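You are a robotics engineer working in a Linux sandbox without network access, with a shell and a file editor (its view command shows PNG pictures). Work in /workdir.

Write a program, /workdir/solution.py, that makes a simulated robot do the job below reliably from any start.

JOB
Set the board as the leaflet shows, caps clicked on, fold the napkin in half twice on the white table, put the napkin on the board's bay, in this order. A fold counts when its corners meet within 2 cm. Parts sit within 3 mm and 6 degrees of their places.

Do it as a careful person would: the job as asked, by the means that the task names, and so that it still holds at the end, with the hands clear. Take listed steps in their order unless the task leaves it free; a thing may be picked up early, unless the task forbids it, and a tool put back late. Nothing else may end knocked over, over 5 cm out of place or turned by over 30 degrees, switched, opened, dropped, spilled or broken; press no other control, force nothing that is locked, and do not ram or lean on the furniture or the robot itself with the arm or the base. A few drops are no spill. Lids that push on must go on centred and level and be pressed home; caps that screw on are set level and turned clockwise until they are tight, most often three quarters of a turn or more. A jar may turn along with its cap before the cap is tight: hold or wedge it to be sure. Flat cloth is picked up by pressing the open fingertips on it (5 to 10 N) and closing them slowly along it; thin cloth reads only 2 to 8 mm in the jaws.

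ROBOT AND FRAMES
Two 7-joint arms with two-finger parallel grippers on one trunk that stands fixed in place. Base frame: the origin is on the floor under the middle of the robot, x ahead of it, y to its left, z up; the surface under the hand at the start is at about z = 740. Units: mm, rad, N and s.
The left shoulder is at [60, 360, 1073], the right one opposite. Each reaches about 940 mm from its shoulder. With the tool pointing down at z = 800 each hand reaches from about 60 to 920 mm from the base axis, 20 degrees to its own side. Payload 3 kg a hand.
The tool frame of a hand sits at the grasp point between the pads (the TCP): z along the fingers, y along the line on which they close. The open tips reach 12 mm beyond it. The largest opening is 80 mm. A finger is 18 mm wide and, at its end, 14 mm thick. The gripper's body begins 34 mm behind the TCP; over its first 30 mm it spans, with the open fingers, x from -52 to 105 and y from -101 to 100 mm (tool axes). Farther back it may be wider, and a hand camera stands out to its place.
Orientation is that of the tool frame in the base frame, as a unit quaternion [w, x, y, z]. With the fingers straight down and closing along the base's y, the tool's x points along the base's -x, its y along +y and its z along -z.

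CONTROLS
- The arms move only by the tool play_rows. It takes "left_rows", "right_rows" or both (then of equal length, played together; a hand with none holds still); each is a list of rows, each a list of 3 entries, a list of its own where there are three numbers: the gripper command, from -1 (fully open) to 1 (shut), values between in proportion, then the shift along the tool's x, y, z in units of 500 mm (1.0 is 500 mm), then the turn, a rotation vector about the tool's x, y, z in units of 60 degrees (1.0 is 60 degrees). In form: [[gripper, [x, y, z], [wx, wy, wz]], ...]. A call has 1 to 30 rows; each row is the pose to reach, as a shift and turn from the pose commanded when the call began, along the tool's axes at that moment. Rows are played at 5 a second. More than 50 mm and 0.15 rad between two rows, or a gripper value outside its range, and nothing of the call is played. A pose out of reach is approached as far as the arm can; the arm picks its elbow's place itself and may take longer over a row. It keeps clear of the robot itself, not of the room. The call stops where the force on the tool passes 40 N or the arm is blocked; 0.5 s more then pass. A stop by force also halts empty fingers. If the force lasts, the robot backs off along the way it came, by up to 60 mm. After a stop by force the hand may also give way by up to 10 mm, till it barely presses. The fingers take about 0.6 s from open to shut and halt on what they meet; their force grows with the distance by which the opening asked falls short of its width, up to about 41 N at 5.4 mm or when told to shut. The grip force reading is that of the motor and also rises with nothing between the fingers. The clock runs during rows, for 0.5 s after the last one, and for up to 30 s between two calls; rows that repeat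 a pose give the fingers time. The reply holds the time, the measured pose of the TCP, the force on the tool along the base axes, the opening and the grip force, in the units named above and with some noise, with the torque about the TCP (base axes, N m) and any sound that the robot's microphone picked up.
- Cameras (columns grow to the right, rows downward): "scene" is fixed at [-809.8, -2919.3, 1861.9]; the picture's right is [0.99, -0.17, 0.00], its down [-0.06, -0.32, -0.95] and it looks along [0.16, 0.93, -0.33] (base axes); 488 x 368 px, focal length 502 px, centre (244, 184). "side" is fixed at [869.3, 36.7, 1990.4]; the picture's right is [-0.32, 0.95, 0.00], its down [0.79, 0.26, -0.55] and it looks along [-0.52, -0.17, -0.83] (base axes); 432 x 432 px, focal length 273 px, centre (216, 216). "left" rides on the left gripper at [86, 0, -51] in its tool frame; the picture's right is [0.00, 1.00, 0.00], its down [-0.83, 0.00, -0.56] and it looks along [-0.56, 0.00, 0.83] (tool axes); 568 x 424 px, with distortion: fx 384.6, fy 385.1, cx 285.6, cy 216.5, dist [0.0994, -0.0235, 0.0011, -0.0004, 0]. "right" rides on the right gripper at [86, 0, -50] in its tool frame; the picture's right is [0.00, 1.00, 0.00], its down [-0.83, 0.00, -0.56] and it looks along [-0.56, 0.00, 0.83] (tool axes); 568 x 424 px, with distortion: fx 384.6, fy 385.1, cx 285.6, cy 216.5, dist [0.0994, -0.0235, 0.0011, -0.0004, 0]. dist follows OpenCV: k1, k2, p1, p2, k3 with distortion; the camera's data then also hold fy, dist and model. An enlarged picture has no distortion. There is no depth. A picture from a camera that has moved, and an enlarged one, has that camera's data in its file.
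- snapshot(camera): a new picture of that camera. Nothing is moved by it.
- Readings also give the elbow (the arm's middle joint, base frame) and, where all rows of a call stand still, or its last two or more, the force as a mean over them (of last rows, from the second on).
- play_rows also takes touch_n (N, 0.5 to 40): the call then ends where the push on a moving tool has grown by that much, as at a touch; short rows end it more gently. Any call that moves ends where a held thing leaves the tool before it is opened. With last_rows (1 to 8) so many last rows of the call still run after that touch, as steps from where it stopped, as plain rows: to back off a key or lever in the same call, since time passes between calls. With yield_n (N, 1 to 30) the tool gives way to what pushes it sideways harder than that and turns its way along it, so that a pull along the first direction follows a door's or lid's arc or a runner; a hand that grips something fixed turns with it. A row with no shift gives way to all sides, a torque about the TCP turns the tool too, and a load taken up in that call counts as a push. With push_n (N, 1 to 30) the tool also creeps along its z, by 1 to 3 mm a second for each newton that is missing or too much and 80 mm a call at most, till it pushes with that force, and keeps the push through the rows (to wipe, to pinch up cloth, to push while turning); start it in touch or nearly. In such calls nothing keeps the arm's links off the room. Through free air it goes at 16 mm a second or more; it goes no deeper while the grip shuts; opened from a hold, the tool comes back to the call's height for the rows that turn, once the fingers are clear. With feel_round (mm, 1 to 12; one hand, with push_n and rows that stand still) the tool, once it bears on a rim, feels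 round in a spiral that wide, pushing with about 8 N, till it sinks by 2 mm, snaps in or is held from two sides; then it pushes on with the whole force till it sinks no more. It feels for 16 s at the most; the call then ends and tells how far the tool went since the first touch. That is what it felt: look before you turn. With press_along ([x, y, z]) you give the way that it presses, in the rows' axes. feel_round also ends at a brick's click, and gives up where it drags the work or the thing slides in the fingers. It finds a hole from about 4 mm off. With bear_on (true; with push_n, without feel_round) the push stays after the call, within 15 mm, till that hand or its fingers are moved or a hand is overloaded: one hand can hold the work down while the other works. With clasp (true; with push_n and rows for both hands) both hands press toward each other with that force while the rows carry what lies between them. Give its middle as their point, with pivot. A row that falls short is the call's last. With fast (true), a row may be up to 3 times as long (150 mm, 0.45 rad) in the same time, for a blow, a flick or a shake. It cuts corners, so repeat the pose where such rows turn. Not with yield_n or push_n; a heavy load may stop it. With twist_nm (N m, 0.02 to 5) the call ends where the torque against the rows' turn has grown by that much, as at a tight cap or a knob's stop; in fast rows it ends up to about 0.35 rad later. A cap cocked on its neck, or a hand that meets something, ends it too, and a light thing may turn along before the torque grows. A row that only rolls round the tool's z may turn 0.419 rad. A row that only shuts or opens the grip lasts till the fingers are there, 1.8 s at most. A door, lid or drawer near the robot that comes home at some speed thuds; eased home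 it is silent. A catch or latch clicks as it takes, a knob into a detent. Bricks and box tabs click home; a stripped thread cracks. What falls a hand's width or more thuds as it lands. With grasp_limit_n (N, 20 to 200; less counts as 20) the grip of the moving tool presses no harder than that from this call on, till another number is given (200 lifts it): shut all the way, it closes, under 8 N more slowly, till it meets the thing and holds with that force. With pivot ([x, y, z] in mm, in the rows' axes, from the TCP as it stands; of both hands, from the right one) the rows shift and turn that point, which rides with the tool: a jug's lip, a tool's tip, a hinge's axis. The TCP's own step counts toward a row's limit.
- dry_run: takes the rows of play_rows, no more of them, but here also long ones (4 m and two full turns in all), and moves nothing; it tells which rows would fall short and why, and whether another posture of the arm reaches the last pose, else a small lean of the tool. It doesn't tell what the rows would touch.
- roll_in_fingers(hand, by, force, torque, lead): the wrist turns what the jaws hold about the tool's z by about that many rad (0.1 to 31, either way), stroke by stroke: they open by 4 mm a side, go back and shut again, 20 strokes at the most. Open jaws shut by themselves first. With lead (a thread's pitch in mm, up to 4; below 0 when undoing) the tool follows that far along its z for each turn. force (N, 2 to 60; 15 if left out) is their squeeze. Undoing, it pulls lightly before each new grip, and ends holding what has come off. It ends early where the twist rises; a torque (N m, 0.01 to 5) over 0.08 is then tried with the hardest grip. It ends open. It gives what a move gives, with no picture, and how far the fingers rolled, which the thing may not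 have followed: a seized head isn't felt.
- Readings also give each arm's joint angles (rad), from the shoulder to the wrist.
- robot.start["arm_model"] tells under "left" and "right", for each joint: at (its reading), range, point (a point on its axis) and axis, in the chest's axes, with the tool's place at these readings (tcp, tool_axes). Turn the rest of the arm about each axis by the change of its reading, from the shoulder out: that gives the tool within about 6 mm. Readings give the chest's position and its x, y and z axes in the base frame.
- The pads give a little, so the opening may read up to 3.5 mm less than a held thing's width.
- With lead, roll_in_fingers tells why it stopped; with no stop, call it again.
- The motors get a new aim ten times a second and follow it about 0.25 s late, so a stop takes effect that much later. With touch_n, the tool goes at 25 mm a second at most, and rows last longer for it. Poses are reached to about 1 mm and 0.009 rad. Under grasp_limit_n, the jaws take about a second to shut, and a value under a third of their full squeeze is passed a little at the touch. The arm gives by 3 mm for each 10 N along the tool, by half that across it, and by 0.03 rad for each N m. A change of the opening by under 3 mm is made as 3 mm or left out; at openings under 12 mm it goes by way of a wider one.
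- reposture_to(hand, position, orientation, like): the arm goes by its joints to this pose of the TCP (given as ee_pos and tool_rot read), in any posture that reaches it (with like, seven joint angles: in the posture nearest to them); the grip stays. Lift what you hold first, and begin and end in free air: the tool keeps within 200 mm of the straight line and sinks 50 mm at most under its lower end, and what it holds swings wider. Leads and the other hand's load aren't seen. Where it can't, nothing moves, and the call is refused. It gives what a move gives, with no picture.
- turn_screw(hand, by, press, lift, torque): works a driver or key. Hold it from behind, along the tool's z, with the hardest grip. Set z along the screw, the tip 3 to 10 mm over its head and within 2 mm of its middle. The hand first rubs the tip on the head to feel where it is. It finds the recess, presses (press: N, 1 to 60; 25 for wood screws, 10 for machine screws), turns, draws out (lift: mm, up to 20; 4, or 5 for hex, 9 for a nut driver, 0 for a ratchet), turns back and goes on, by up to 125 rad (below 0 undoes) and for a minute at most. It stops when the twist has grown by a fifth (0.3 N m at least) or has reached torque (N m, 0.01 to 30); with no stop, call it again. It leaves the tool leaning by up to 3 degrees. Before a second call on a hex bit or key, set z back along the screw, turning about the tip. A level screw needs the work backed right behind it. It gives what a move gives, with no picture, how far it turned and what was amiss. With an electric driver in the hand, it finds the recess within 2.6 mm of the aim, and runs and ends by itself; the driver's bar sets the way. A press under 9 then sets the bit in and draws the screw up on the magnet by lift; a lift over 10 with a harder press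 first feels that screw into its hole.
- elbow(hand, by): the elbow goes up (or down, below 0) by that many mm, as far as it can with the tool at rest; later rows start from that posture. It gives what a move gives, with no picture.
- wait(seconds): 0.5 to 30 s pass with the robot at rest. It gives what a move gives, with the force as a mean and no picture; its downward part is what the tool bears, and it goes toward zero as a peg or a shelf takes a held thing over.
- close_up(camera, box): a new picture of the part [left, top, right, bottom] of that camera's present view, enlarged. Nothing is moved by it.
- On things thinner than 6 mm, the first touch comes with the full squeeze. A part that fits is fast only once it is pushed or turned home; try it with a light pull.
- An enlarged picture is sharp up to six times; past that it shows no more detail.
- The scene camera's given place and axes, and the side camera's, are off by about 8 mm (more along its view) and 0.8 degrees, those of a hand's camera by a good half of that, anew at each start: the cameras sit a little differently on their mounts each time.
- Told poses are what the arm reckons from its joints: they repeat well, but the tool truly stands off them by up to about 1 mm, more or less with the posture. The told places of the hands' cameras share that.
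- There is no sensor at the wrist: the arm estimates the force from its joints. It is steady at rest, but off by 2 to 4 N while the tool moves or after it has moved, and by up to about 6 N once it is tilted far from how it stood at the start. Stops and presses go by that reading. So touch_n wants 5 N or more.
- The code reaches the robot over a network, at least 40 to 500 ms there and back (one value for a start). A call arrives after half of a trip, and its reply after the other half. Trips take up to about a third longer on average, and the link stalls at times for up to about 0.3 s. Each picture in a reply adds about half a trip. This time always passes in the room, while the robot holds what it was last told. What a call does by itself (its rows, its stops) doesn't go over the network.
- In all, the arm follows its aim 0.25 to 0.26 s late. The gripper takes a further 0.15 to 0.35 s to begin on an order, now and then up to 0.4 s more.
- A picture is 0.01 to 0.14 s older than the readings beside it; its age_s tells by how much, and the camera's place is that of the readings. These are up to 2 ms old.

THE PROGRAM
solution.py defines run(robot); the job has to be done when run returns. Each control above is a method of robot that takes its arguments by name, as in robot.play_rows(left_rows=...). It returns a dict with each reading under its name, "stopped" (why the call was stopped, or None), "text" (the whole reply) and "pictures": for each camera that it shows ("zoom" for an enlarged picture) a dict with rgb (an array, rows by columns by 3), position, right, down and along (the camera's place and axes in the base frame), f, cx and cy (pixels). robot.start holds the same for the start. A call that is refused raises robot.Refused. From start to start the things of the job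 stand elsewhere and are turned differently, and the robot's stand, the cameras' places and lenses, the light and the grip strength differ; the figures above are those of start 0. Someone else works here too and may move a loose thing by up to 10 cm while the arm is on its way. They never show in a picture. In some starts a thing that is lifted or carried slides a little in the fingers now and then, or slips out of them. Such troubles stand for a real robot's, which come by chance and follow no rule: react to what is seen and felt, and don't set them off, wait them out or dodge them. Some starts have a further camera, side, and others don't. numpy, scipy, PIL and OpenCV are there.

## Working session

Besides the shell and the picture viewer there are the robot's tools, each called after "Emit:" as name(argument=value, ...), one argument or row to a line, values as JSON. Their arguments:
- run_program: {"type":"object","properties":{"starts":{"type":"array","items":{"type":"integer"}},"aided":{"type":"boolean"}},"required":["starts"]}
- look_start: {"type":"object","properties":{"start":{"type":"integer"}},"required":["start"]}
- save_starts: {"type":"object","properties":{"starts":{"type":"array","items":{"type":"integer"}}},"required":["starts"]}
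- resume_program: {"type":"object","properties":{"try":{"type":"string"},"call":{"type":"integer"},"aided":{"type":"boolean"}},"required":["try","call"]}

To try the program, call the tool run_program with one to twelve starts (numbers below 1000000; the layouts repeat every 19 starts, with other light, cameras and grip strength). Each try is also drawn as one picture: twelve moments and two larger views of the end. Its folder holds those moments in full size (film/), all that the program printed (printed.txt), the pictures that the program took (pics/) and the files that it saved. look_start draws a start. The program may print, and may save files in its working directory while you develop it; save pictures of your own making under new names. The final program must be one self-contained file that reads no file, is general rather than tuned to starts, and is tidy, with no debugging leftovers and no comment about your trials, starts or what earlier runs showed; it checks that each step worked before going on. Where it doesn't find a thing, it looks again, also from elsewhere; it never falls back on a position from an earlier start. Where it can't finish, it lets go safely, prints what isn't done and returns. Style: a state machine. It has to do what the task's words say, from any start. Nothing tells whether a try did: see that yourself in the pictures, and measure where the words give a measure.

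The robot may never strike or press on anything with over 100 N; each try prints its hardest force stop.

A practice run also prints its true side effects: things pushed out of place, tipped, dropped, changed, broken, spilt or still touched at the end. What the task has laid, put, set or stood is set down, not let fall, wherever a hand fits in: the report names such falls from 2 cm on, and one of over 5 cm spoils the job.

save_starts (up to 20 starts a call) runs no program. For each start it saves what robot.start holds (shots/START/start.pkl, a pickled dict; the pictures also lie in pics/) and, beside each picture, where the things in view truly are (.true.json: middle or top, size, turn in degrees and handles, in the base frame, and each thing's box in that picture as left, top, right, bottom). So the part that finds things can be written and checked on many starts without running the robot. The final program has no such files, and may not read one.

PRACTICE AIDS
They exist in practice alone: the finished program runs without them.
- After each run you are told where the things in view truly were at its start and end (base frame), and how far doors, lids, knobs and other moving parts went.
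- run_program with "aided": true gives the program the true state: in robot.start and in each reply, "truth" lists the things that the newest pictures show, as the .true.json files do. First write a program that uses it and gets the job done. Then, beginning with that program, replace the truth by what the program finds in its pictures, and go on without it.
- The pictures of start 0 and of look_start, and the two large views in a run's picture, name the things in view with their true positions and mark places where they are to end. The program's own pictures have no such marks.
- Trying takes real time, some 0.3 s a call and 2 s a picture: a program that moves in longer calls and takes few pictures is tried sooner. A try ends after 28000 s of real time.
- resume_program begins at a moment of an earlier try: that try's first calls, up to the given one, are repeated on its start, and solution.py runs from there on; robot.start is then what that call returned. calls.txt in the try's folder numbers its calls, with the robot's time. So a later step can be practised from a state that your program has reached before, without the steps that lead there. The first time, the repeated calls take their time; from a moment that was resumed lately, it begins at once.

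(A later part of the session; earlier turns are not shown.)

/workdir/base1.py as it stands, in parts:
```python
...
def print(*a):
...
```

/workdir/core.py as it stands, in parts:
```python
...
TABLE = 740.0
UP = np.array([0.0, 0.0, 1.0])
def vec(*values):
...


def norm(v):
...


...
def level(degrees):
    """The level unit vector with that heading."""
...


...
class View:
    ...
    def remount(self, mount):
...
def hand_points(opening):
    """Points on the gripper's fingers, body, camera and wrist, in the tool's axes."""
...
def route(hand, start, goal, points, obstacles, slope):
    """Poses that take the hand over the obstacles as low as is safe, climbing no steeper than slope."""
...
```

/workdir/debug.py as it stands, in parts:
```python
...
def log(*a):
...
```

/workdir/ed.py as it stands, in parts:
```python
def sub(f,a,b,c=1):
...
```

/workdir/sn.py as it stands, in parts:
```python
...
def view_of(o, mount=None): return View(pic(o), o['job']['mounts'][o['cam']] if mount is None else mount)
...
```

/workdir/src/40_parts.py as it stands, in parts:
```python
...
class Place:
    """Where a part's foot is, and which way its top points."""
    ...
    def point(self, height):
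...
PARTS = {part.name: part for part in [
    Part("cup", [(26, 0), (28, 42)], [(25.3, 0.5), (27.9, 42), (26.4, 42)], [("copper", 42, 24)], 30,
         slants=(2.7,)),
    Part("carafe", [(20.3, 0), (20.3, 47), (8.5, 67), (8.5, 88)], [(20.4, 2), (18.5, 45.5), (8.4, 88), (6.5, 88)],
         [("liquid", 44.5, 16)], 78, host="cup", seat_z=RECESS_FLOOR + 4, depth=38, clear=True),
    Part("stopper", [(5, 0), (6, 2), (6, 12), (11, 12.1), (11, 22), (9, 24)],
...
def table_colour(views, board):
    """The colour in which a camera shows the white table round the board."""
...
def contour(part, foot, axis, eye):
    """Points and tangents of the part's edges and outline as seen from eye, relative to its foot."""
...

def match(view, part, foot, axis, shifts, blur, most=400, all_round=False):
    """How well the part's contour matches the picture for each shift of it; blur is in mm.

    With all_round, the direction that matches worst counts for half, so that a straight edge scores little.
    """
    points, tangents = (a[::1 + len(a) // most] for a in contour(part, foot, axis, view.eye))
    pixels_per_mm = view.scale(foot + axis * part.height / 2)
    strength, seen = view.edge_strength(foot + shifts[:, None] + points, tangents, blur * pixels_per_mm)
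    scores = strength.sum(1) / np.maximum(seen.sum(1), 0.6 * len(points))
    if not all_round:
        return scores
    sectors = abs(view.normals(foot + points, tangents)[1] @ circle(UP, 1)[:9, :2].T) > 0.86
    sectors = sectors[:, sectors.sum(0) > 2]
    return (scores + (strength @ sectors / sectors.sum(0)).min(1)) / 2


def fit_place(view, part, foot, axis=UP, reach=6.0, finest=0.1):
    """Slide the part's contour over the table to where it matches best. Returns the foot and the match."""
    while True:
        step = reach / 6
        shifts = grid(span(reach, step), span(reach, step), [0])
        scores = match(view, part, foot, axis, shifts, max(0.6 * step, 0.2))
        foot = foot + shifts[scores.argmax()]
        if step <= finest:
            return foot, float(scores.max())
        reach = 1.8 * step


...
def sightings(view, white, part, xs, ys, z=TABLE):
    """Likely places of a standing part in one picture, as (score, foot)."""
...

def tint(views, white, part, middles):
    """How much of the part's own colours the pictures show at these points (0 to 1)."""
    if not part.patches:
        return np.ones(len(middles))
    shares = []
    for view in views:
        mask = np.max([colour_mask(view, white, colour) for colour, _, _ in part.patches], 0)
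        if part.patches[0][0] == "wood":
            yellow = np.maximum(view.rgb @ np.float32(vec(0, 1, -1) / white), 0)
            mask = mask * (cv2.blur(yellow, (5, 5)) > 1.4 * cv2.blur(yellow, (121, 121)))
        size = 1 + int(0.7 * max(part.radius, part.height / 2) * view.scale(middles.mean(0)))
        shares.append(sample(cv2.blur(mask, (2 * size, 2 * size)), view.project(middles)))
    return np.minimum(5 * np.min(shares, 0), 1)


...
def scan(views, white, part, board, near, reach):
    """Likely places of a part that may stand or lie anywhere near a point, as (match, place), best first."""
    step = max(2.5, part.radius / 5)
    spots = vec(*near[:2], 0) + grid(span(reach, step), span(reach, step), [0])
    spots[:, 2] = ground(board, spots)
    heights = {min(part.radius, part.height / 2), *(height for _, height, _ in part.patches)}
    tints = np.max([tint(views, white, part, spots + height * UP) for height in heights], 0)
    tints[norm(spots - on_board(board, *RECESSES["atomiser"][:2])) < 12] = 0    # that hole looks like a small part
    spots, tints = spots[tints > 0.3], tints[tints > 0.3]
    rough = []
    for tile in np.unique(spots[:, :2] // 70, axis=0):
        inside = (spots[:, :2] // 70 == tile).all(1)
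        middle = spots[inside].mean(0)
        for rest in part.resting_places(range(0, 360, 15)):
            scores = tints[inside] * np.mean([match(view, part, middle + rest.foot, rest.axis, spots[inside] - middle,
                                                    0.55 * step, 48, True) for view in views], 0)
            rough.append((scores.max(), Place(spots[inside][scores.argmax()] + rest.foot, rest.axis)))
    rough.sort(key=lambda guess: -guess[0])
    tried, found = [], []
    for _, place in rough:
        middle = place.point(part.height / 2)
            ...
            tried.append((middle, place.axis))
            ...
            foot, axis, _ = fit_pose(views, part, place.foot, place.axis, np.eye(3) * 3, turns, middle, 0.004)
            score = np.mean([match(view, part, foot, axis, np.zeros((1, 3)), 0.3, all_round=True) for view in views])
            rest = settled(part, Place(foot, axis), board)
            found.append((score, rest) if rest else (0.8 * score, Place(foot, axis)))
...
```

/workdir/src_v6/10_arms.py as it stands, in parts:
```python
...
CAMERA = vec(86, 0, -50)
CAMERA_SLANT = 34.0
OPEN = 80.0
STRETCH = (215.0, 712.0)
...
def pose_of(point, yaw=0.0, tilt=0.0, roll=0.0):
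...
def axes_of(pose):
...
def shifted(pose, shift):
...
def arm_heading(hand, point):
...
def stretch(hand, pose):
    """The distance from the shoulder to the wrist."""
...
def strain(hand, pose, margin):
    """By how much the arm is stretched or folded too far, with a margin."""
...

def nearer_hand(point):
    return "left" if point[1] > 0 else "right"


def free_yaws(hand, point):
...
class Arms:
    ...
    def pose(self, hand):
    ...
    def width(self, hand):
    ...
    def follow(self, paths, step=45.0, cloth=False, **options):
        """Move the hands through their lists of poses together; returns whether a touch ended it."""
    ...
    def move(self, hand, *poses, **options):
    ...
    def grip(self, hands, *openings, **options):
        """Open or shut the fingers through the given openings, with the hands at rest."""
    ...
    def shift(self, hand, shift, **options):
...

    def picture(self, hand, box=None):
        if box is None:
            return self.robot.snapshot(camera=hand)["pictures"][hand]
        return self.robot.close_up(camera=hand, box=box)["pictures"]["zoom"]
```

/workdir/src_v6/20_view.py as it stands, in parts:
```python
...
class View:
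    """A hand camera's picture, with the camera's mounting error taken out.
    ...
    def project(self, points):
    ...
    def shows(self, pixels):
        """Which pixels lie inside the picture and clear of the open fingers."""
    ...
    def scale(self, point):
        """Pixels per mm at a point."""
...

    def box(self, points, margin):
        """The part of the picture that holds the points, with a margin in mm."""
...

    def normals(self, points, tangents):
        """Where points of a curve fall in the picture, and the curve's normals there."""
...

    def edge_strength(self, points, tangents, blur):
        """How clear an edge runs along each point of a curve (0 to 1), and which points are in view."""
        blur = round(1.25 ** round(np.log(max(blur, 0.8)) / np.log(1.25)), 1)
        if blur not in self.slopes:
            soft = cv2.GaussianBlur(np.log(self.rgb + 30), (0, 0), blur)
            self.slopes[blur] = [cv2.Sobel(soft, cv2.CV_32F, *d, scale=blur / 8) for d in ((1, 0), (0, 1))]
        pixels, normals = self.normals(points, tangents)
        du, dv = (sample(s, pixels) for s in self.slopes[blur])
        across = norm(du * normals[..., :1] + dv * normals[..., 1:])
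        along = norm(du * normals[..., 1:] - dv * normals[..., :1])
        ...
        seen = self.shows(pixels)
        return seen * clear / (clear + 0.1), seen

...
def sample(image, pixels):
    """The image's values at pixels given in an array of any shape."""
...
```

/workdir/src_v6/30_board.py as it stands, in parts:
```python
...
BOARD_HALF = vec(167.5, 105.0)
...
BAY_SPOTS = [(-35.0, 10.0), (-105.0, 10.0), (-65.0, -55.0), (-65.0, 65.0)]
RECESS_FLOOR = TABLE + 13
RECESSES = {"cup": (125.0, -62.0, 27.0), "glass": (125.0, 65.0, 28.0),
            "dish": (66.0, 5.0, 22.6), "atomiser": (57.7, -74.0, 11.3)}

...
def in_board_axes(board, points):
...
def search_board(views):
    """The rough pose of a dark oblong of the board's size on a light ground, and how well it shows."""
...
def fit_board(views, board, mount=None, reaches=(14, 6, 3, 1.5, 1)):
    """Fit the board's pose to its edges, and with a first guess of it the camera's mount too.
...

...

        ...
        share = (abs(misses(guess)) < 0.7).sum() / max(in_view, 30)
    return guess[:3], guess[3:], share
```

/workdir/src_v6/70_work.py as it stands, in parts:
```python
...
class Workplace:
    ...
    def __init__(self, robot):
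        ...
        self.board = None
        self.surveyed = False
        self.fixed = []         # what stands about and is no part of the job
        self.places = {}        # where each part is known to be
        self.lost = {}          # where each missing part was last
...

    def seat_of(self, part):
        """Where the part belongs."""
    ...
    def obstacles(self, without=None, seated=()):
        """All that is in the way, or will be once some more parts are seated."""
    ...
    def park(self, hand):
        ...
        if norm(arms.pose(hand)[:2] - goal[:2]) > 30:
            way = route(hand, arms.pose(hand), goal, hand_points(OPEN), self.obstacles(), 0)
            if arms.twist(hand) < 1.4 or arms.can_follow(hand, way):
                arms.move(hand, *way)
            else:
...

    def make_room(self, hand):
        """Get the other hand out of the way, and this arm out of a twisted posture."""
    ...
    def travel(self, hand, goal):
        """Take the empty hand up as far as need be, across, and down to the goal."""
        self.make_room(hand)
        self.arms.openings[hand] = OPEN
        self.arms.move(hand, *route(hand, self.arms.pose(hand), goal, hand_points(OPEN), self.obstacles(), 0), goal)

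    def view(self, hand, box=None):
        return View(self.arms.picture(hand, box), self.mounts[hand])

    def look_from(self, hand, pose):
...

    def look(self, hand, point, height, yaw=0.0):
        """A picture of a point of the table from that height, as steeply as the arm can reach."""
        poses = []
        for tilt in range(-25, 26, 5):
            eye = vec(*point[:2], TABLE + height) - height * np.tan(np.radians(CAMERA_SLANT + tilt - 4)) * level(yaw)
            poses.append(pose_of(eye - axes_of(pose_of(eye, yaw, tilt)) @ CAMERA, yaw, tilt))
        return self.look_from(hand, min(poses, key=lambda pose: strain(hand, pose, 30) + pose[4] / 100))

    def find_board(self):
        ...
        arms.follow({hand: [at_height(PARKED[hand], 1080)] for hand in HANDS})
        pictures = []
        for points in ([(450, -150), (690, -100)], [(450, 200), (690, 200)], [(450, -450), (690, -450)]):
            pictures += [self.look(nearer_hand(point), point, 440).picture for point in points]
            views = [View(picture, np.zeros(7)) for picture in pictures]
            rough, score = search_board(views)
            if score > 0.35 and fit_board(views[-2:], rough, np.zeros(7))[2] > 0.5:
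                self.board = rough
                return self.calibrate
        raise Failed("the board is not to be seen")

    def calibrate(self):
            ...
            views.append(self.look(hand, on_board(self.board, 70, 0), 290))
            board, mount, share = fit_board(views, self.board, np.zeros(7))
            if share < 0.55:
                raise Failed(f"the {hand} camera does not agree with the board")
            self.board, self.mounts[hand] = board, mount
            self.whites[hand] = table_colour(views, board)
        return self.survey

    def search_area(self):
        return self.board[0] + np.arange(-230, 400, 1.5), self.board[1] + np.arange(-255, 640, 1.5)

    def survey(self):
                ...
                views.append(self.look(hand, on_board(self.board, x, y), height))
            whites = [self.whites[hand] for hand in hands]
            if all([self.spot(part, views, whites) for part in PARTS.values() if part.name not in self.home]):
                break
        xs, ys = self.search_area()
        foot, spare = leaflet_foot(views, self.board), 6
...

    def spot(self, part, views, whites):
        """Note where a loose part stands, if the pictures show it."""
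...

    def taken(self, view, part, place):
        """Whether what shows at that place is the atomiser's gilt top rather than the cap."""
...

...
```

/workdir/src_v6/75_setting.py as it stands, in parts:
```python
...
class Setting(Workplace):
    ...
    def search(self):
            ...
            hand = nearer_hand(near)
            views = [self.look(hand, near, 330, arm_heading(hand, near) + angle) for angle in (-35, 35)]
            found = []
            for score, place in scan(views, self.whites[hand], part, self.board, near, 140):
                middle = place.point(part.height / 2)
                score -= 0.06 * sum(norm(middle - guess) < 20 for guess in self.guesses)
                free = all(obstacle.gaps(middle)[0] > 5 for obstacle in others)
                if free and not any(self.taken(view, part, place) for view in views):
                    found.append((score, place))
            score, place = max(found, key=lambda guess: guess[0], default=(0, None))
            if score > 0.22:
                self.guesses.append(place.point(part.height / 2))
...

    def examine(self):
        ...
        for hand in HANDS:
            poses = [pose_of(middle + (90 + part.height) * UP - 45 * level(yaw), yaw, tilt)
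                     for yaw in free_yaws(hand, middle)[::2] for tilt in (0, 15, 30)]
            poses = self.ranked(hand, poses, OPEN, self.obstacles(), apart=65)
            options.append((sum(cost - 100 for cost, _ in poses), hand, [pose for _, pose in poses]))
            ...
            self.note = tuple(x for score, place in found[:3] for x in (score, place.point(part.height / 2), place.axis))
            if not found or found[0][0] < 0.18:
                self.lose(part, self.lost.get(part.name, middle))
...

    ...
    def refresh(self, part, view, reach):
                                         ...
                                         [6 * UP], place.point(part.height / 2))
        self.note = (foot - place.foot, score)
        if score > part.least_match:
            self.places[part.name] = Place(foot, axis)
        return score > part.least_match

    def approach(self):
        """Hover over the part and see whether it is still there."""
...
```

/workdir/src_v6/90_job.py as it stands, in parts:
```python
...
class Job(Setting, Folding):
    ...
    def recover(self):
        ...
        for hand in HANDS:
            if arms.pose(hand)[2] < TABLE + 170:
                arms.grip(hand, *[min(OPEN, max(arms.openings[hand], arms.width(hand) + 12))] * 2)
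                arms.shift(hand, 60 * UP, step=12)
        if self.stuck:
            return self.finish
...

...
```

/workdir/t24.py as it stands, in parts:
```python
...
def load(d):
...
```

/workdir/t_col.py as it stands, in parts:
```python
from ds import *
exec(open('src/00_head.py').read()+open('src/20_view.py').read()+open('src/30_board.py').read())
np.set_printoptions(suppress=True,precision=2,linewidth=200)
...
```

View /workdir/v/a.png

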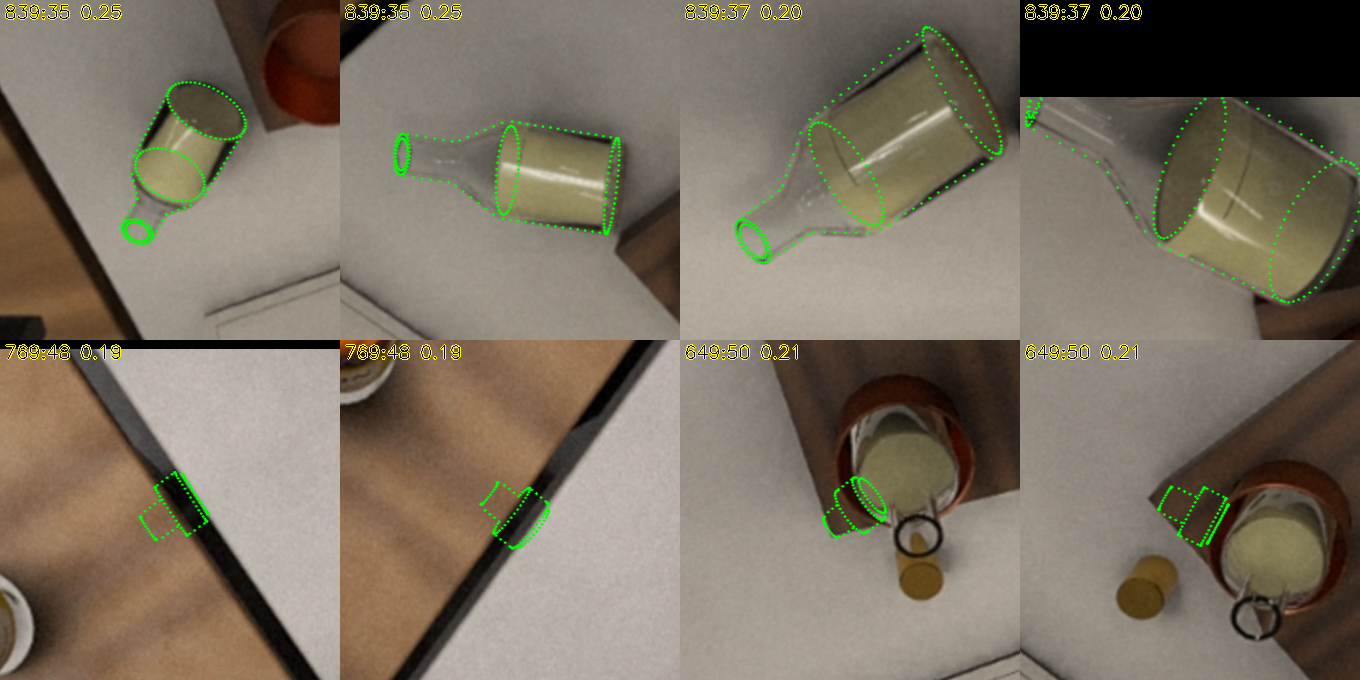

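```bash
cd /workdir; python - <<'E'
from ed import sub
# view: relative edge strength
sub('20_view.py','''    def edge_strength(self, points, tangents, blur):
        """How clear an edge runs along each point of a curve (0 to 1), and which points are in view."""
        blur = round(1.25 ** round(np.log(max(blur, 0.8)) / np.log(1.25)), 1)
        if blur not in self.slopes:
            soft = cv2.GaussianBlur(np.log(self.rgb + 30), (0, 0), blur)
            self.slopes[blur] = [cv2.Sobel(soft, cv2.CV_32F, *d, scale=blur / 8) for d in ((1, 0), (0, 1))]
        pixels, normals = self.normals(points, tangents)
        du, dv = (sample(s, pixels) for s in self.slopes[blur])
''','''    def slopes_at(self, blur):
        """The picture's slopes along the columns and the rows, and their usual size round each pixel."""
        blur = round(1.25 ** round(np.log(max(blur, 0.8)) / np.log(1.25)), 1)
        if blur not in self.slopes:
            soft = cv2.GaussianBlur(np.log(self.rgb + 30), (0, 0), blur)
            du, dv = (cv2.Sobel(soft, cv2.CV_32F, *d, scale=blur / 8) for d in ((1, 0), (0, 1)))
            usual, window = np.log(norm(np.dstack([du, dv])) + 1e-3), (2 * int(15 * blur) + 1,) * 2
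            self.slopes[blur] = du, dv, np.exp(cv2.blur(cv2.blur(usual, window), window))
        return self.slopes[blur]

    def edge_strength(self, points, tangents, blur, relative=False):
        """How clear an edge runs along each point of a curve (0 to 1), and which points are in view.

        With relative, it is weighed against what is round it, so that a faint edge on a plain ground counts.
        """
        pixels, normals = self.normals(points, tangents)
        du, dv, usual = self.slopes_at(blur)
        du, dv = sample(du, pixels), sample(dv, pixels)
''')
sub('20_view.py','''        return seen * clear / (clear + 0.1), seen''','''        return seen * clear / (clear + (3 * sample(usual, pixels) + 0.01 if relative else 0.1)), seen''')
s=open('src/20_view.py').read(); i=s.index('    def box('); j=s.index('    def normals('); open('src/20_view.py','w').write(s[:i]+s[j:])
sub('10_arms.py','''    def picture(self, hand, box=None):
        if box is None:
            return self.robot.snapshot(camera=hand)["pictures"][hand]
        return self.robot.close_up(camera=hand, box=box)["pictures"]["zoom"]
''','''    def picture(self, hand):
        return self.robot.snapshot(camera=hand)["pictures"][hand]
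''')
sub('70_work.py','''    def view(self, hand, box=None):
        return View(self.arms.picture(hand, box), self.mounts[hand])''','''    def view(self, hand):
        return View(self.arms.picture(hand), self.mounts[hand])''')
s=open('src/40_parts.py').read(); i=s.index('def match('); j=s.index('def fit_place(')
s=s[:i]+'''def match(view, part, foot, axis, shifts, blur):
    """How well the part's contour matches the picture for each shift of it; blur is in mm."""
    points, tangents = (a[::1 + len(a) // 400] for a in contour(part, foot, axis, view.eye))
    pixels_per_mm = view.scale(foot + axis * part.height / 2)
    strength, seen = view.edge_strength(foot + shifts[:, None] + points, tangents, blur * pixels_per_mm)
    return strength.sum(1) / np.maximum(seen.sum(1), 0.6 * len(points))


def coverage(view, part, place, shifts=np.zeros((1, 3)), blur=0.3, most=400):
    """A stricter match, to tell a part from other things: it is high only if every piece of the contour shows."""
    points, tangents = contour(part, place.foot, place.axis, view.eye)
    pixels, pixels_per_mm = view.project(place.foot + points), view.scale(place.point(part.height / 2))
    size = 0.2 * np.hypot(part.height, 2 * part.radius) * pixels_per_mm
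    pieces = np.unique(np.round((pixels - pixels.mean(0)) / size), axis=0, return_inverse=True)[1].ravel()
    used = np.argsort(pieces, kind="stable")[::1 + len(points) // most]
    members = np.float32(pieces[used, None] == np.unique(pieces[used]))
    strength, _ = view.edge_strength(place.foot + shifts[:, None] + points[used], tangents[used],
                                     blur * pixels_per_mm, relative=True)
    weights = np.minimum(np.bincount(pieces), 6)[np.unique(pieces[used])]
    return np.exp(np.log(strength @ members / members.sum(0) + 0.02) @ weights / weights.sum()) - 0.02


'''+s[j:]
open('src/40_parts.py','w').write(s)
sub('40_parts.py','''def tint(views, white, part, middles):
    """How much of the part's own colours the pictures show at these points (0 to 1)."""
    if not part.patches:
        return np.ones(len(middles))
    shares = []
''','''def tint(views, white, part, spots):
    """How much of its own colours the pictures show of a part that stands or lies on these spots (0 to 1)."""
    if not part.patches:
        return np.ones(len(spots))
    discs = [(min(part.radius, part.height / 2), max(part.radius, part.height / 2))]
    discs += [(height, part.radius) for _, height, _ in part.patches]
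    shares = []
''')
sub('40_parts.py','''        size = 1 + int(0.7 * max(part.radius, part.height / 2) * view.scale(middles.mean(0)))
        shares.append(sample(cv2.blur(mask, (2 * size, 2 * size)), view.project(middles)))
    return np.minimum(5 * np.min(shares, 0), 1)''','''        sizes = [2 + 2 * int(0.7 * radius * view.scale(spots.mean(0))) for _, radius in discs]
        shares.append([sample(cv2.blur(mask, (size, size)), view.project(spots + height * UP))
                       for size, (height, _) in zip(sizes, discs)])
    return np.minimum(5 * np.min(shares, 0).max(0), 1)''')
sub('40_parts.py','''    heights = {min(part.radius, part.height / 2), *(height for _, height, _ in part.patches)}
    tints = np.max([tint(views, white, part, spots + height * UP) for height in heights], 0)
''','''    tints = tint(views, white, part, spots) * (in_board_axes(board, spots) > TABLE_CORNER).all(1)
''')
sub('30_board.py','''RECESS_FLOOR = TABLE + 13
''','''RECESS_FLOOR = TABLE + 13
TABLE_CORNER = vec(-205.0, -222.0)      # the white table's near right corner, in the board's axes
''')
sub('40_parts.py','''            scores = tints[inside] * np.mean([match(view, part, middle + rest.foot, rest.axis, spots[inside] - middle,
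                                                    0.55 * step, 48, True) for view in views], 0)
''','''            place, shifts = Place(middle + rest.foot, rest.axis), spots[inside] - middle
            scores = tints[inside] * np.mean([coverage(v, part, place, shifts, 0.55 * step, 60) for v in views], 0)
''')
sub('40_parts.py','''            score = np.mean([match(view, part, foot, axis, np.zeros((1, 3)), 0.3, all_round=True) for view in views])
''','''            score = np.mean([coverage(view, part, Place(foot, axis)) for view in views])
''')
E
./build.sh; cat > t30.py <<'E'
# rerun scan on stored pairs
from sn import *
import time
D=sum((pickle.load(open(f,'rb')) for f in sorted(glob.glob('v/c?.pkl'))),[])[int(sys.argv[1])::2]
for e in D:
    O=[pickle.load(open(f"{e['d']}/snap{k:03d}.pkl",'rb')) for k in (e['n'],e['n']+1)]; V=[view_of(o) for o in O]; part=PARTS[e['name']]; J=O[0]['job']; t=e['truth']; t0=time.time()
    reach=140 if e['kind']=='search' else 12+part.height/2
    f=scan(V,J['whites'][O[0]['cam']],part,J['board'],e['near'],reach)
    inside=t and (abs(vec(*t['centre'][:2])-e['near'][:2])<reach).all()
    def ok(p): return t and norm(p.point(part.height/2)-vec(*t['centre']))<6 and abs(np.degrees(np.arccos(np.clip(p.axis[2],-1,1)))-t.get('tilt',0))<15
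    T=max([s for s,p in f if ok(p)],default=0); F=[(s,p) for s,p in f if not ok(p) and not(t and norm(p.point(part.height/2)-vec(*t['centre']))<part.height/2+10)]; N=max([s for s,p in f if not ok(p) and t and norm(p.point(part.height/2)-vec(*t['centre']))<part.height/2+10],default=0)
    print(e['name'],e['kind'][0],e['d'][5:8]+':'+e['d'][-3:]+':%d'%e['n'],'tilt %s T %.2f N %.2f'%(t.get('tilt'),T,N) if inside else '-','F %.2f'%(F[0][0] if F else 0),F[0][1].point(part.height/2).round() if F and F[0][0]>0.16 else '','%.0fs'%(time.time()-t0),flush=True)
E
export OMP_NUM_THREADS=1; (timeout 550 python t30.py 0 > v/cA.txt 2>&1 &) ; timeout 550 python t30.py 1 > v/cB.txt 2>&1; sleep 15; cat v/cA.txt v/cB.txt | sort | grep -v -E " - F 0.(0|1[0-5])" 
```

```text
atomiser e 041:763:81 tilt 0 T 0.47 N 0.12 F 0.00  6s
atomiser s 041:763:79 tilt 0 T 0.53 N 0.16 F 0.00  6s
atomiser s 043:852:49 - F 0.52 [530. 206. 778.] 6s
atomiser s 043:852:51 - F 0.32 [536. 215. 778.] 8s
atomiser s 043:852:53 - F 0.16  6s
atomiser s 043:852:65 tilt 0 T 0.41 N 0.13 F 0.00  6s
atomiser s 043:852:69 - F 0.37 [533. 210. 779.] 7s
cap e 039:708:34 tilt 180 T 0.48 N 0.62 F 0.09  4s
cap e 039:708:40 tilt 88 T 0.27 N 0.12 F 0.00  4s
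cap e 040:765:57 tilt 180 T 0.48 N 0.62 F 0.00  4s
cap e 040:765:63 tilt 88 T 0.29 N 0.12 F 0.00  3s
cap e 040:767:47 tilt 88 T 0.39 N 0.17 F 0.00  3s
cap e 041:761:62 tilt 1 T 0.50 N 0.37 F 0.00  2s
cap e 041:772:59 tilt 1 T 0.52 N 0.45 F 0.00  3s
cap e 041:776:53 tilt 1 T 0.45 N 0.34 F 0.00  2s
cap e 043:841:50 tilt 180 T 0.51 N 0.56 F 0.00  4s
cap e 043:841:56 tilt 88 T 0.36 N 0.13 F 0.00  3s
cap s 037:653:49 tilt 88 T 0.37 N 0.18 F 0.00  2s
cap s 037:653:55 tilt 88 T 0.39 N 0.16 F 0.00  3s
cap s 037:653:83 tilt 88 T 0.39 N 0.20 F 0.17 [ 522. -268.  774.] 4s
cap s 041:763:30 tilt 0 T 0.71 N 0.58 F 0.00  3s
cap s 043:836:67 tilt 0 T 0.52 N 0.46 F 0.00  2s
carafe e 041:763:44 tilt 0 T 0.25 N 0.14 F 0.00  6s
carafe e 043:839:37 tilt 90 T 0.19 N 0.15 F 0.00  6s
carafe s 041:763:42 tilt 0 T 0.31 N 0.14 F 0.00  7s
carafe s 043:839:35 tilt 90 T 0.30 N 0.15 F 0.00  6s
cup e 040:763:37 tilt 107 T 0.37 N 0.25 F 0.08  5s
cup e 040:763:42 tilt 87 T 0.34 N 0.14 F 0.18 [640. -63. 780.] 5s
cup e 040:763:47 tilt 0 T 0.46 N 0.36 F 0.15  5s
cup s 040:763:35 tilt 107 T 0.33 N 0.28 F 0.10  5s
dish e 040:770:46 tilt 0 T 0.51 N 0.24 F 0.12  3s
dish e 041:772:49 tilt 0 T 0.55 N 0.29 F 0.00  1s
dish s 037:653:38 tilt 0 T 0.63 N 0.37 F 0.11  3s
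dish s 037:662:48 tilt 0 T 0.63 N 0.34 F 0.00  2s
dish s 040:770:44 tilt 0 T 0.70 N 0.40 F 0.11  2s
dish s 041:772:47 tilt 0 T 0.66 N 0.39 F 0.13  3s
glass e 040:773:53 tilt 0 T 0.39 N 0.08 F 0.09  8s
glass e 040:773:57 - F 0.16  8s
glass e 041:760:51 tilt 96 T 0.00 N 0.16 F 0.12  9s
glass e 041:760:56 tilt 96 T 0.00 N 0.09 F 0.11  9s
glass e 041:760:61 tilt 96 T 0.23 N 0.12 F 0.09  8s
glass s 040:773:51 tilt 0 T 0.45 N 0.09 F 0.09  9s
glass s 041:760:49 tilt 96 T 0.00 N 0.24 F 0.14  10s
glass s 041:760:59 tilt 96 T 0.20 N 0.10 F 0.17 [640. -94. 818.] 10s
glass s 041:760:66 tilt 96 T 0.00 N 0.12 F 0.18 [646. -99. 818.] 10s
glass s 041:760:68 tilt 96 T 0.10 N 0.11 F 0.13  10s
glass s 043:843:49 tilt 90 T 0.28 N 0.10 F 0.08  10s
glass s 043:843:83 - F 0.22 [ 595. -147.  818.] 10s
stopper e 040:768:35 tilt 1 T 0.34 N 0.15 F 0.00  4s
stopper e 040:769:37 tilt 63 T 0.37 N 0.26 F 0.00  4s
stopper e 040:773:40 tilt 63 T 0.43 N 0.26 F 0.00  3s
stopper e 040:775:37 tilt 63 T 0.36 N 0.19 F 0.00  4s
stopper e 040:775:41 - F 0.17 [ 649. -241.  774.] 4s
stopper e 040:775:45 tilt 63 T 0.22 N 0.14 F 0.00  4s
stopper e 040:775:49 - F 0.19 [651. -59. 771.] 4s
stopper e 040:775:53 - F 0.16  4s
stopper e 041:768:31 tilt 1 T 0.35 N 0.17 F 0.00  4s
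stopper e 043:844:27 tilt 1 T 0.30 N 0.16 F 0.00  4s
stopper s 037:649:47 tilt 0 T 0.35 N 0.24 F 0.22 [510.  35. 763.] 9s
stopper s 037:649:50 tilt 0 T 0.14 N 0.00 F 0.21 [826.   1. 771.] 8s
stopper s 037:650:39 tilt 0 T 0.51 N 0.34 F 0.21 [766.  -3. 750.] 5s
stopper s 037:651:39 tilt 0 T 0.35 N 0.27 F 0.24 [417. -46. 750.] 9s
stopper s 037:651:42 tilt 0 T 0.00 N 0.00 F 0.20 [ 695. -254.  772.] 7s
stopper s 037:654:28 tilt 1 T 0.41 N 0.27 F 0.17 [597. -51. 750.] 6s
stopper s 037:655:36 tilt 0 T 0.36 N 0.23 F 0.24 [470. -14. 763.] 8s
stopper s 037:655:39 tilt 0 T 0.00 N 0.00 F 0.20 [ 746. -202.  772.] 6s
stopper s 037:656:32 tilt 0 T 0.38 N 0.25 F 0.22 [459. -65. 763.] 9s
stopper s 037:656:35 tilt 0 T 0.00 N 0.00 F 0.20 [ 764. -248.  772.] 7s
stopper s 037:662:35 tilt 0 T 0.51 N 0.34 F 0.00  4s
stopper s 040:769:35 tilt 63 T 0.32 N 0.30 F 0.11  4s
stopper s 040:769:39 tilt 63 T 0.25 N 0.24 F 0.22 [492. -15. 763.] 9s
stopper s 040:769:43 tilt 63 T 0.23 N 0.17 F 0.20 [ 730. -184.  771.] 7s
stopper s 040:769:48 - F 0.17 [ 695. -220.  750.] 4s
stopper s 040:773:38 tilt 63 T 0.38 N 0.28 F 0.17 [722. -95. 750.] 5s
stopper s 040:775:35 tilt 63 T 0.32 N 0.33 F 0.20 [767. -48. 750.] 6s
stopper s 040:775:39 tilt 63 T 0.24 N 0.21 F 0.24 [469. -66. 763.] 8s
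stopper s 040:775:43 tilt 63 T 0.32 N 0.25 F 0.20 [ 749. -254.  772.] 6s
```

```bash
cd /workdir; python - <<'E'
from ed import sub
# reach
sub('10_arms.py','''def nearer_hand(point):''','''def within_reach(hand, pose):
    """The pose, drawn back towards the shoulder as far as the arm's length demands."""
    return shifted(pose, -1.1 * max(0.0, stretch(hand, pose) - STRETCH[1]) * level(arm_heading(hand, pose)))


def camera_pose(point, height, yaw, tilt):
    """The pose in which the hand's camera looks at a point from that height over it."""
    eye = point + height * (UP - np.tan(np.radians(CAMERA_SLANT + tilt - 4)) * level(yaw))
    return pose_of(eye - axes_of(pose_of(eye, yaw, tilt)) @ CAMERA, yaw, tilt)


def nearer_hand(point):''')
sub('70_work.py','''        self.make_room(hand)
        self.arms.openings[hand] = OPEN
        self.arms.move(hand, *route(hand, self.arms.pose(hand), goal, hand_points(OPEN), self.obstacles(), 0), goal)
''','''        self.make_room(hand)
        self.arms.openings[hand] = OPEN
        way = route(hand, self.arms.pose(hand), goal, hand_points(OPEN), self.obstacles(), 0)
        self.arms.move(hand, *[within_reach(hand, pose) for pose in way + [goal]])
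''')
sub('70_work.py','''            way = route(hand, arms.pose(hand), goal, hand_points(OPEN), self.obstacles(), 0)
            if arms.twist''','''            way = route(hand, arms.pose(hand), goal, hand_points(OPEN), self.obstacles(), 0)
            way = [within_reach(hand, pose) for pose in way]
            if arms.twist''')
sub('70_work.py','''    def look(self, hand, point, height, yaw=0.0):
        """A picture of a point of the table from that height, as steeply as the arm can reach."""
        poses = []
        for tilt in range(-25, 26, 5):
            eye = vec(*point[:2], TABLE + height) - height * np.tan(np.radians(CAMERA_SLANT + tilt - 4)) * level(yaw)
            poses.append(pose_of(eye - axes_of(pose_of(eye, yaw, tilt)) @ CAMERA, yaw, tilt))
        return self.look_from(hand, min(poses, key=lambda pose: strain(hand, pose, 30) + pose[4] / 100))
''','''    def look(self, hand, point, height, yaw=0.0, tilt=-25):
        """A picture of a point of the table from that height, with the nearest tilt that the arm can reach."""
        poses = [camera_pose(vec(*point[:2], TABLE), height, yaw, angle) for angle in range(-25, 26, 5)]
        return self.look_from(hand, min(poses, key=lambda pose: strain(hand, pose, 30) + abs(pose[4] - tilt) / 100))
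''')
sub('70_work.py','''        pictures = []
        for points in ([(450, -150), (690, -100)], [(450, 200), (690, 200)], [(450, -450), (690, -450)]):
            pictures += [self.look(nearer_hand(point), point, 440).picture for point in points]
            views = [View(picture, np.zeros(7)) for picture in pictures]
            rough, score = search_board(views)
            if score > 0.35 and fit_board(views[-2:], rough, np.zeros(7))[2] > 0.5:
                self.board = rough
                return self.calibrate
''','''        self.overviews = []
        for points in ([(450, -150), (690, -100)], [(450, 200), (690, 200)], [(450, -450), (690, -450)]):
            for point in points:
                self.overviews.append((nearer_hand(point), self.look(nearer_hand(point), point, 440)))
            views = [view for _, view in self.overviews]
            rough, score = search_board(views)
            if score > 0.35 and fit_mount(views[-2:], rough)[2] > 0.5:
                self.board = rough
                return self.calibrate
''')
sub('70_work.py','''            board, mount, share = fit_board(views, self.board, np.zeros(7))
''','''            board, mount, share = fit_mount(views, self.board)
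''')
sub('70_work.py','''            self.whites[hand] = table_colour(views, board)
        return self.survey
''','''            self.whites[hand] = table_colour(views, board)
            self.overviews += [(hand, view) for view in views]
        for hand, view in self.overviews:
            view.remount(self.mounts[hand])
        return self.survey
''')
sub('30_board.py','''    return guess[:3], guess[3:], share
''','''    return guess[:3], guess[3:], share


def fit_mount(views, board):
    """The same for an unknown mount; edges near the board may mislead a wide search, so narrower ones follow."""
    for first in (14, 8, 5):
        fit = fit_board(views, board, np.zeros(7), (first, min(first, 6), 3, 1.5, 1))
        if fit[2] > 0.6:
            break
    return fit
''')
sub('70_work.py','''        self.surveyed = False
        self.fixed''','''        self.surveyed = False
        self.overviews = []     # the hands and their views from which the things on the table are found
        self.fixed''')
sub('70_work.py','''            whites = [self.whites[hand] for hand in hands]
            if all([self.spot(part, views, whites) for part in PARTS.values() if part.name not in self.home]):
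                break
''','''                self.overviews.append((hand, views[-1]))
            if all([self.spot(part) for part in PARTS.values() if part.name not in self.home]):
                break
        whites = [self.whites[hand] for hand in hands]
''')
s=open('src/70_work.py').read(); i=s.index('    def spot('); j=s.index('    def taken(')
s=s[:i]+'''    def spot(self, part):
        """Note where a loose part stands: where a picture shows its colours and most pictures its contour."""
        hints, found = [], []
        for hand, view in self.overviews:
            if view.eye[2] > TABLE + 330:
                hints += [(score, foot) for score, foot in sightings(view, self.whites[hand], part, *self.search_area())
                          if (abs(in_board_axes(self.board, foot)) > BOARD_HALF + 5).any()
                          and not self.taken(view, part, Place(foot, UP))]
        for score, foot in sorted(hints, key=lambda hint: -hint[0]):
            if len(found) < 8 and all(norm(foot - known) > 8 for _, known in found):
                ends = np.array([foot, foot + part.height * UP])
                fits = sorted((fit_place(view, part, foot, reach=3.6, finest=0.6)[1] for _, view in self.overviews
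                               if view.shows(view.project(ends)).all()), reverse=True)
                found.append((np.sqrt(score) * np.mean(fits[:max(2, int(0.6 * len(fits)))] or 0), foot))
        score, foot = max(found, key=lambda guess: guess[0], default=(0, None))
        if score > (0.1 if part.clear else 0.18):
            self.places[part.name] = Place(foot, UP)
        return part.name in self.places

'''+s[j:]
open('src/70_work.py','w').write(s)
# search / examine
sub('75_setting.py','''            views = [self.look(hand, near, 330, arm_heading(hand, near) + angle) for angle in (-35, 35)]
''','''            views = [self.look(hand, near, 330, arm_heading(hand, near) + angle, -10) for angle in (-35, 35)]
''')
sub('75_setting.py','''                score -= 0.06 * sum(norm(middle - guess) < 20 for guess in self.guesses)
''','''                score -= 0.06 * sum(norm(middle - guess) < 20 for guess in self.guesses)
                score -= 0.08 * (norm(place.foot - self.seat_of(part).foot) < 15)       # its empty seat looks alike
''')
sub('75_setting.py','''            if score > 0.22:''','''            if score > (0.17 if part.clear else 0.21):''')
sub('75_setting.py','''            poses = [pose_of(middle + (90 + part.height) * UP - 45 * level(yaw), yaw, tilt)
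                     for yaw in free_yaws(hand, middle)[::2] for tilt in (0, 15, 30)]
''','''            poses = [camera_pose(middle, 140 + part.height - tilt, yaw, tilt)
                     for yaw in free_yaws(hand, middle)[::2] for tilt in (5, 15, 25)]
''')
sub('75_setting.py','''            if not found or found[0][0] < 0.18:''','''            if not found or found[0][0] < (0.17 if part.clear else 0.2):''')
sub('75_setting.py','''        self.note = (foot - place.foot, score)
        if score > part.least_match:
            self.places[part.name] = Place(foot, axis)
        return score > part.least_match
''','''        self.note = (foot - place.foot, score)
        there = score > part.least_match * (0.5 if part.clear and not place.upright else 1)
        if there:
            self.places[part.name] = Place(foot, axis)
        return there
''')
sub('90_job.py','''            if arms.pose(hand)[2] < TABLE + 170:
                arms.grip(hand, *[min(OPEN, max(arms.openings[hand], arms.width(hand) + 12))] * 2)
                arms.shift(hand, 60 * UP, step=12)
''','''            pose = arms.pose(hand)
            if stretch(hand, pose) > STRETCH[1] + 3:
                arms.shift(hand, 30 * UP - 30 * level(arm_heading(hand, pose)))
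            if pose[2] < TABLE + 170:
                arms.grip(hand, *[min(OPEN, max(arms.openings[hand], arms.width(hand) + 12))] * 2)
                arms.move(hand, within_reach(hand, shifted(arms.pose(hand), 60 * UP)), step=12)
''')
E
./build.sh; cat > t31.py <<'E'
# in-hand fit scores in the logs
import glob,re,numpy as np
R={}
for d in sorted(glob.glob('runs/04[13]*')):
    for m in re.finditer(r'NOTE align (\w+) .*drop (\d+) firm \[.*?\] ([\d.]+) loose \[.*?\] (\S+) ([\d.]+)',open(d+'/log.txt').read()):
        R.setdefault(m[1],[]).append((max(float(m[3]),float(m[5])),int(m[2]),float(m[4]),d[-3:]))
for k,v in R.items(): print(k,len(v),'median %.2f'%np.median([x[0] for x in v]),sorted(v)[:7],'drops',[(x[1],x[3]) for x in v if x[1]])
E
python t31.py
```

```text
cup 15 median 0.51 [(0.23, 0, -0.48, '844'), (0.3, 0, 0.35, '853'), (0.31, 0, -0.27, '838'), (0.32, 0, -0.11, '850'), (0.34, 0, -3.4, '846'), (0.37, 0, 1.68, '839'), (0.47, 0, 0.2, '843')] drops []
carafe 13 median 0.38 [(0.33, 0, -0.79, '854'), (0.36, 0, -0.5, '844'), (0.36, 0, 0.27, '846'), (0.37, 0, -0.78, '836'), (0.37, 0, -0.54, '836'), (0.37, 0, -0.26, '851'), (0.38, 0, -0.57, '850')] drops []
stopper 14 median 0.43 [(0.33, 0, 0.41, '841'), (0.34, 0, -1.65, '836'), (0.35, 0, 0.23, '846'), (0.38, 0, 0.55, '851'), (0.4, 0, 0.38, '844'), (0.42, 0, 0.4, '853'), (0.42, 1, 0.72, '850')] drops [(1, '850')]
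glass 16 median 0.34 [(0.14, 0, -2.12, '843'), (0.14, 7, 1.67, '843'), (0.18, 22, 4.32, '843'), (0.2, 17, 0.41, '843'), (0.2, 17, 0.69, '843'), (0.24, 22, 3.85, '843'), (0.28, 0, 3.39, '853')] drops [(17, '843'), (17, '843'), (22, '843'), (7, '843'), (22, '843')]
dish 11 median 0.43 [(0.32, 1, 0.21, '844'), (0.39, 0, 0.18, '852'), (0.4, 0, -0.22, '853'), (0.41, 0, 0.43, '836'), (0.42, 0, 0.13, '846'), (0.43, 0, -0.09, '841'), (0.43, 0, 0.39, '854')] drops [(1, '844')]
atomiser 11 median 0.42 [(0.29, 0, 0.73, '844'), (0.3, 0, -1.54, '853'), (0.33, 0, -0.09, '846'), (0.39, 0, 0.02, '838'), (0.4, 0, -0.73, '836'), (0.42, 0, -0.14, '836'), (0.43, 0, -1.01, '854')] drops []
cap 14 median 0.50 [(0.42, 0, 1.94, '844'), (0.44, 0, -0.38, '853'), (0.44, 0, 1.49, '836'), (0.45, 0, -1.06, '838'), (0.49, 0, 1.9, '851'), (0.5, 0, 0.43, '841'), (0.5, 0, 0.77, '854')] drops [(3, '841')]
```

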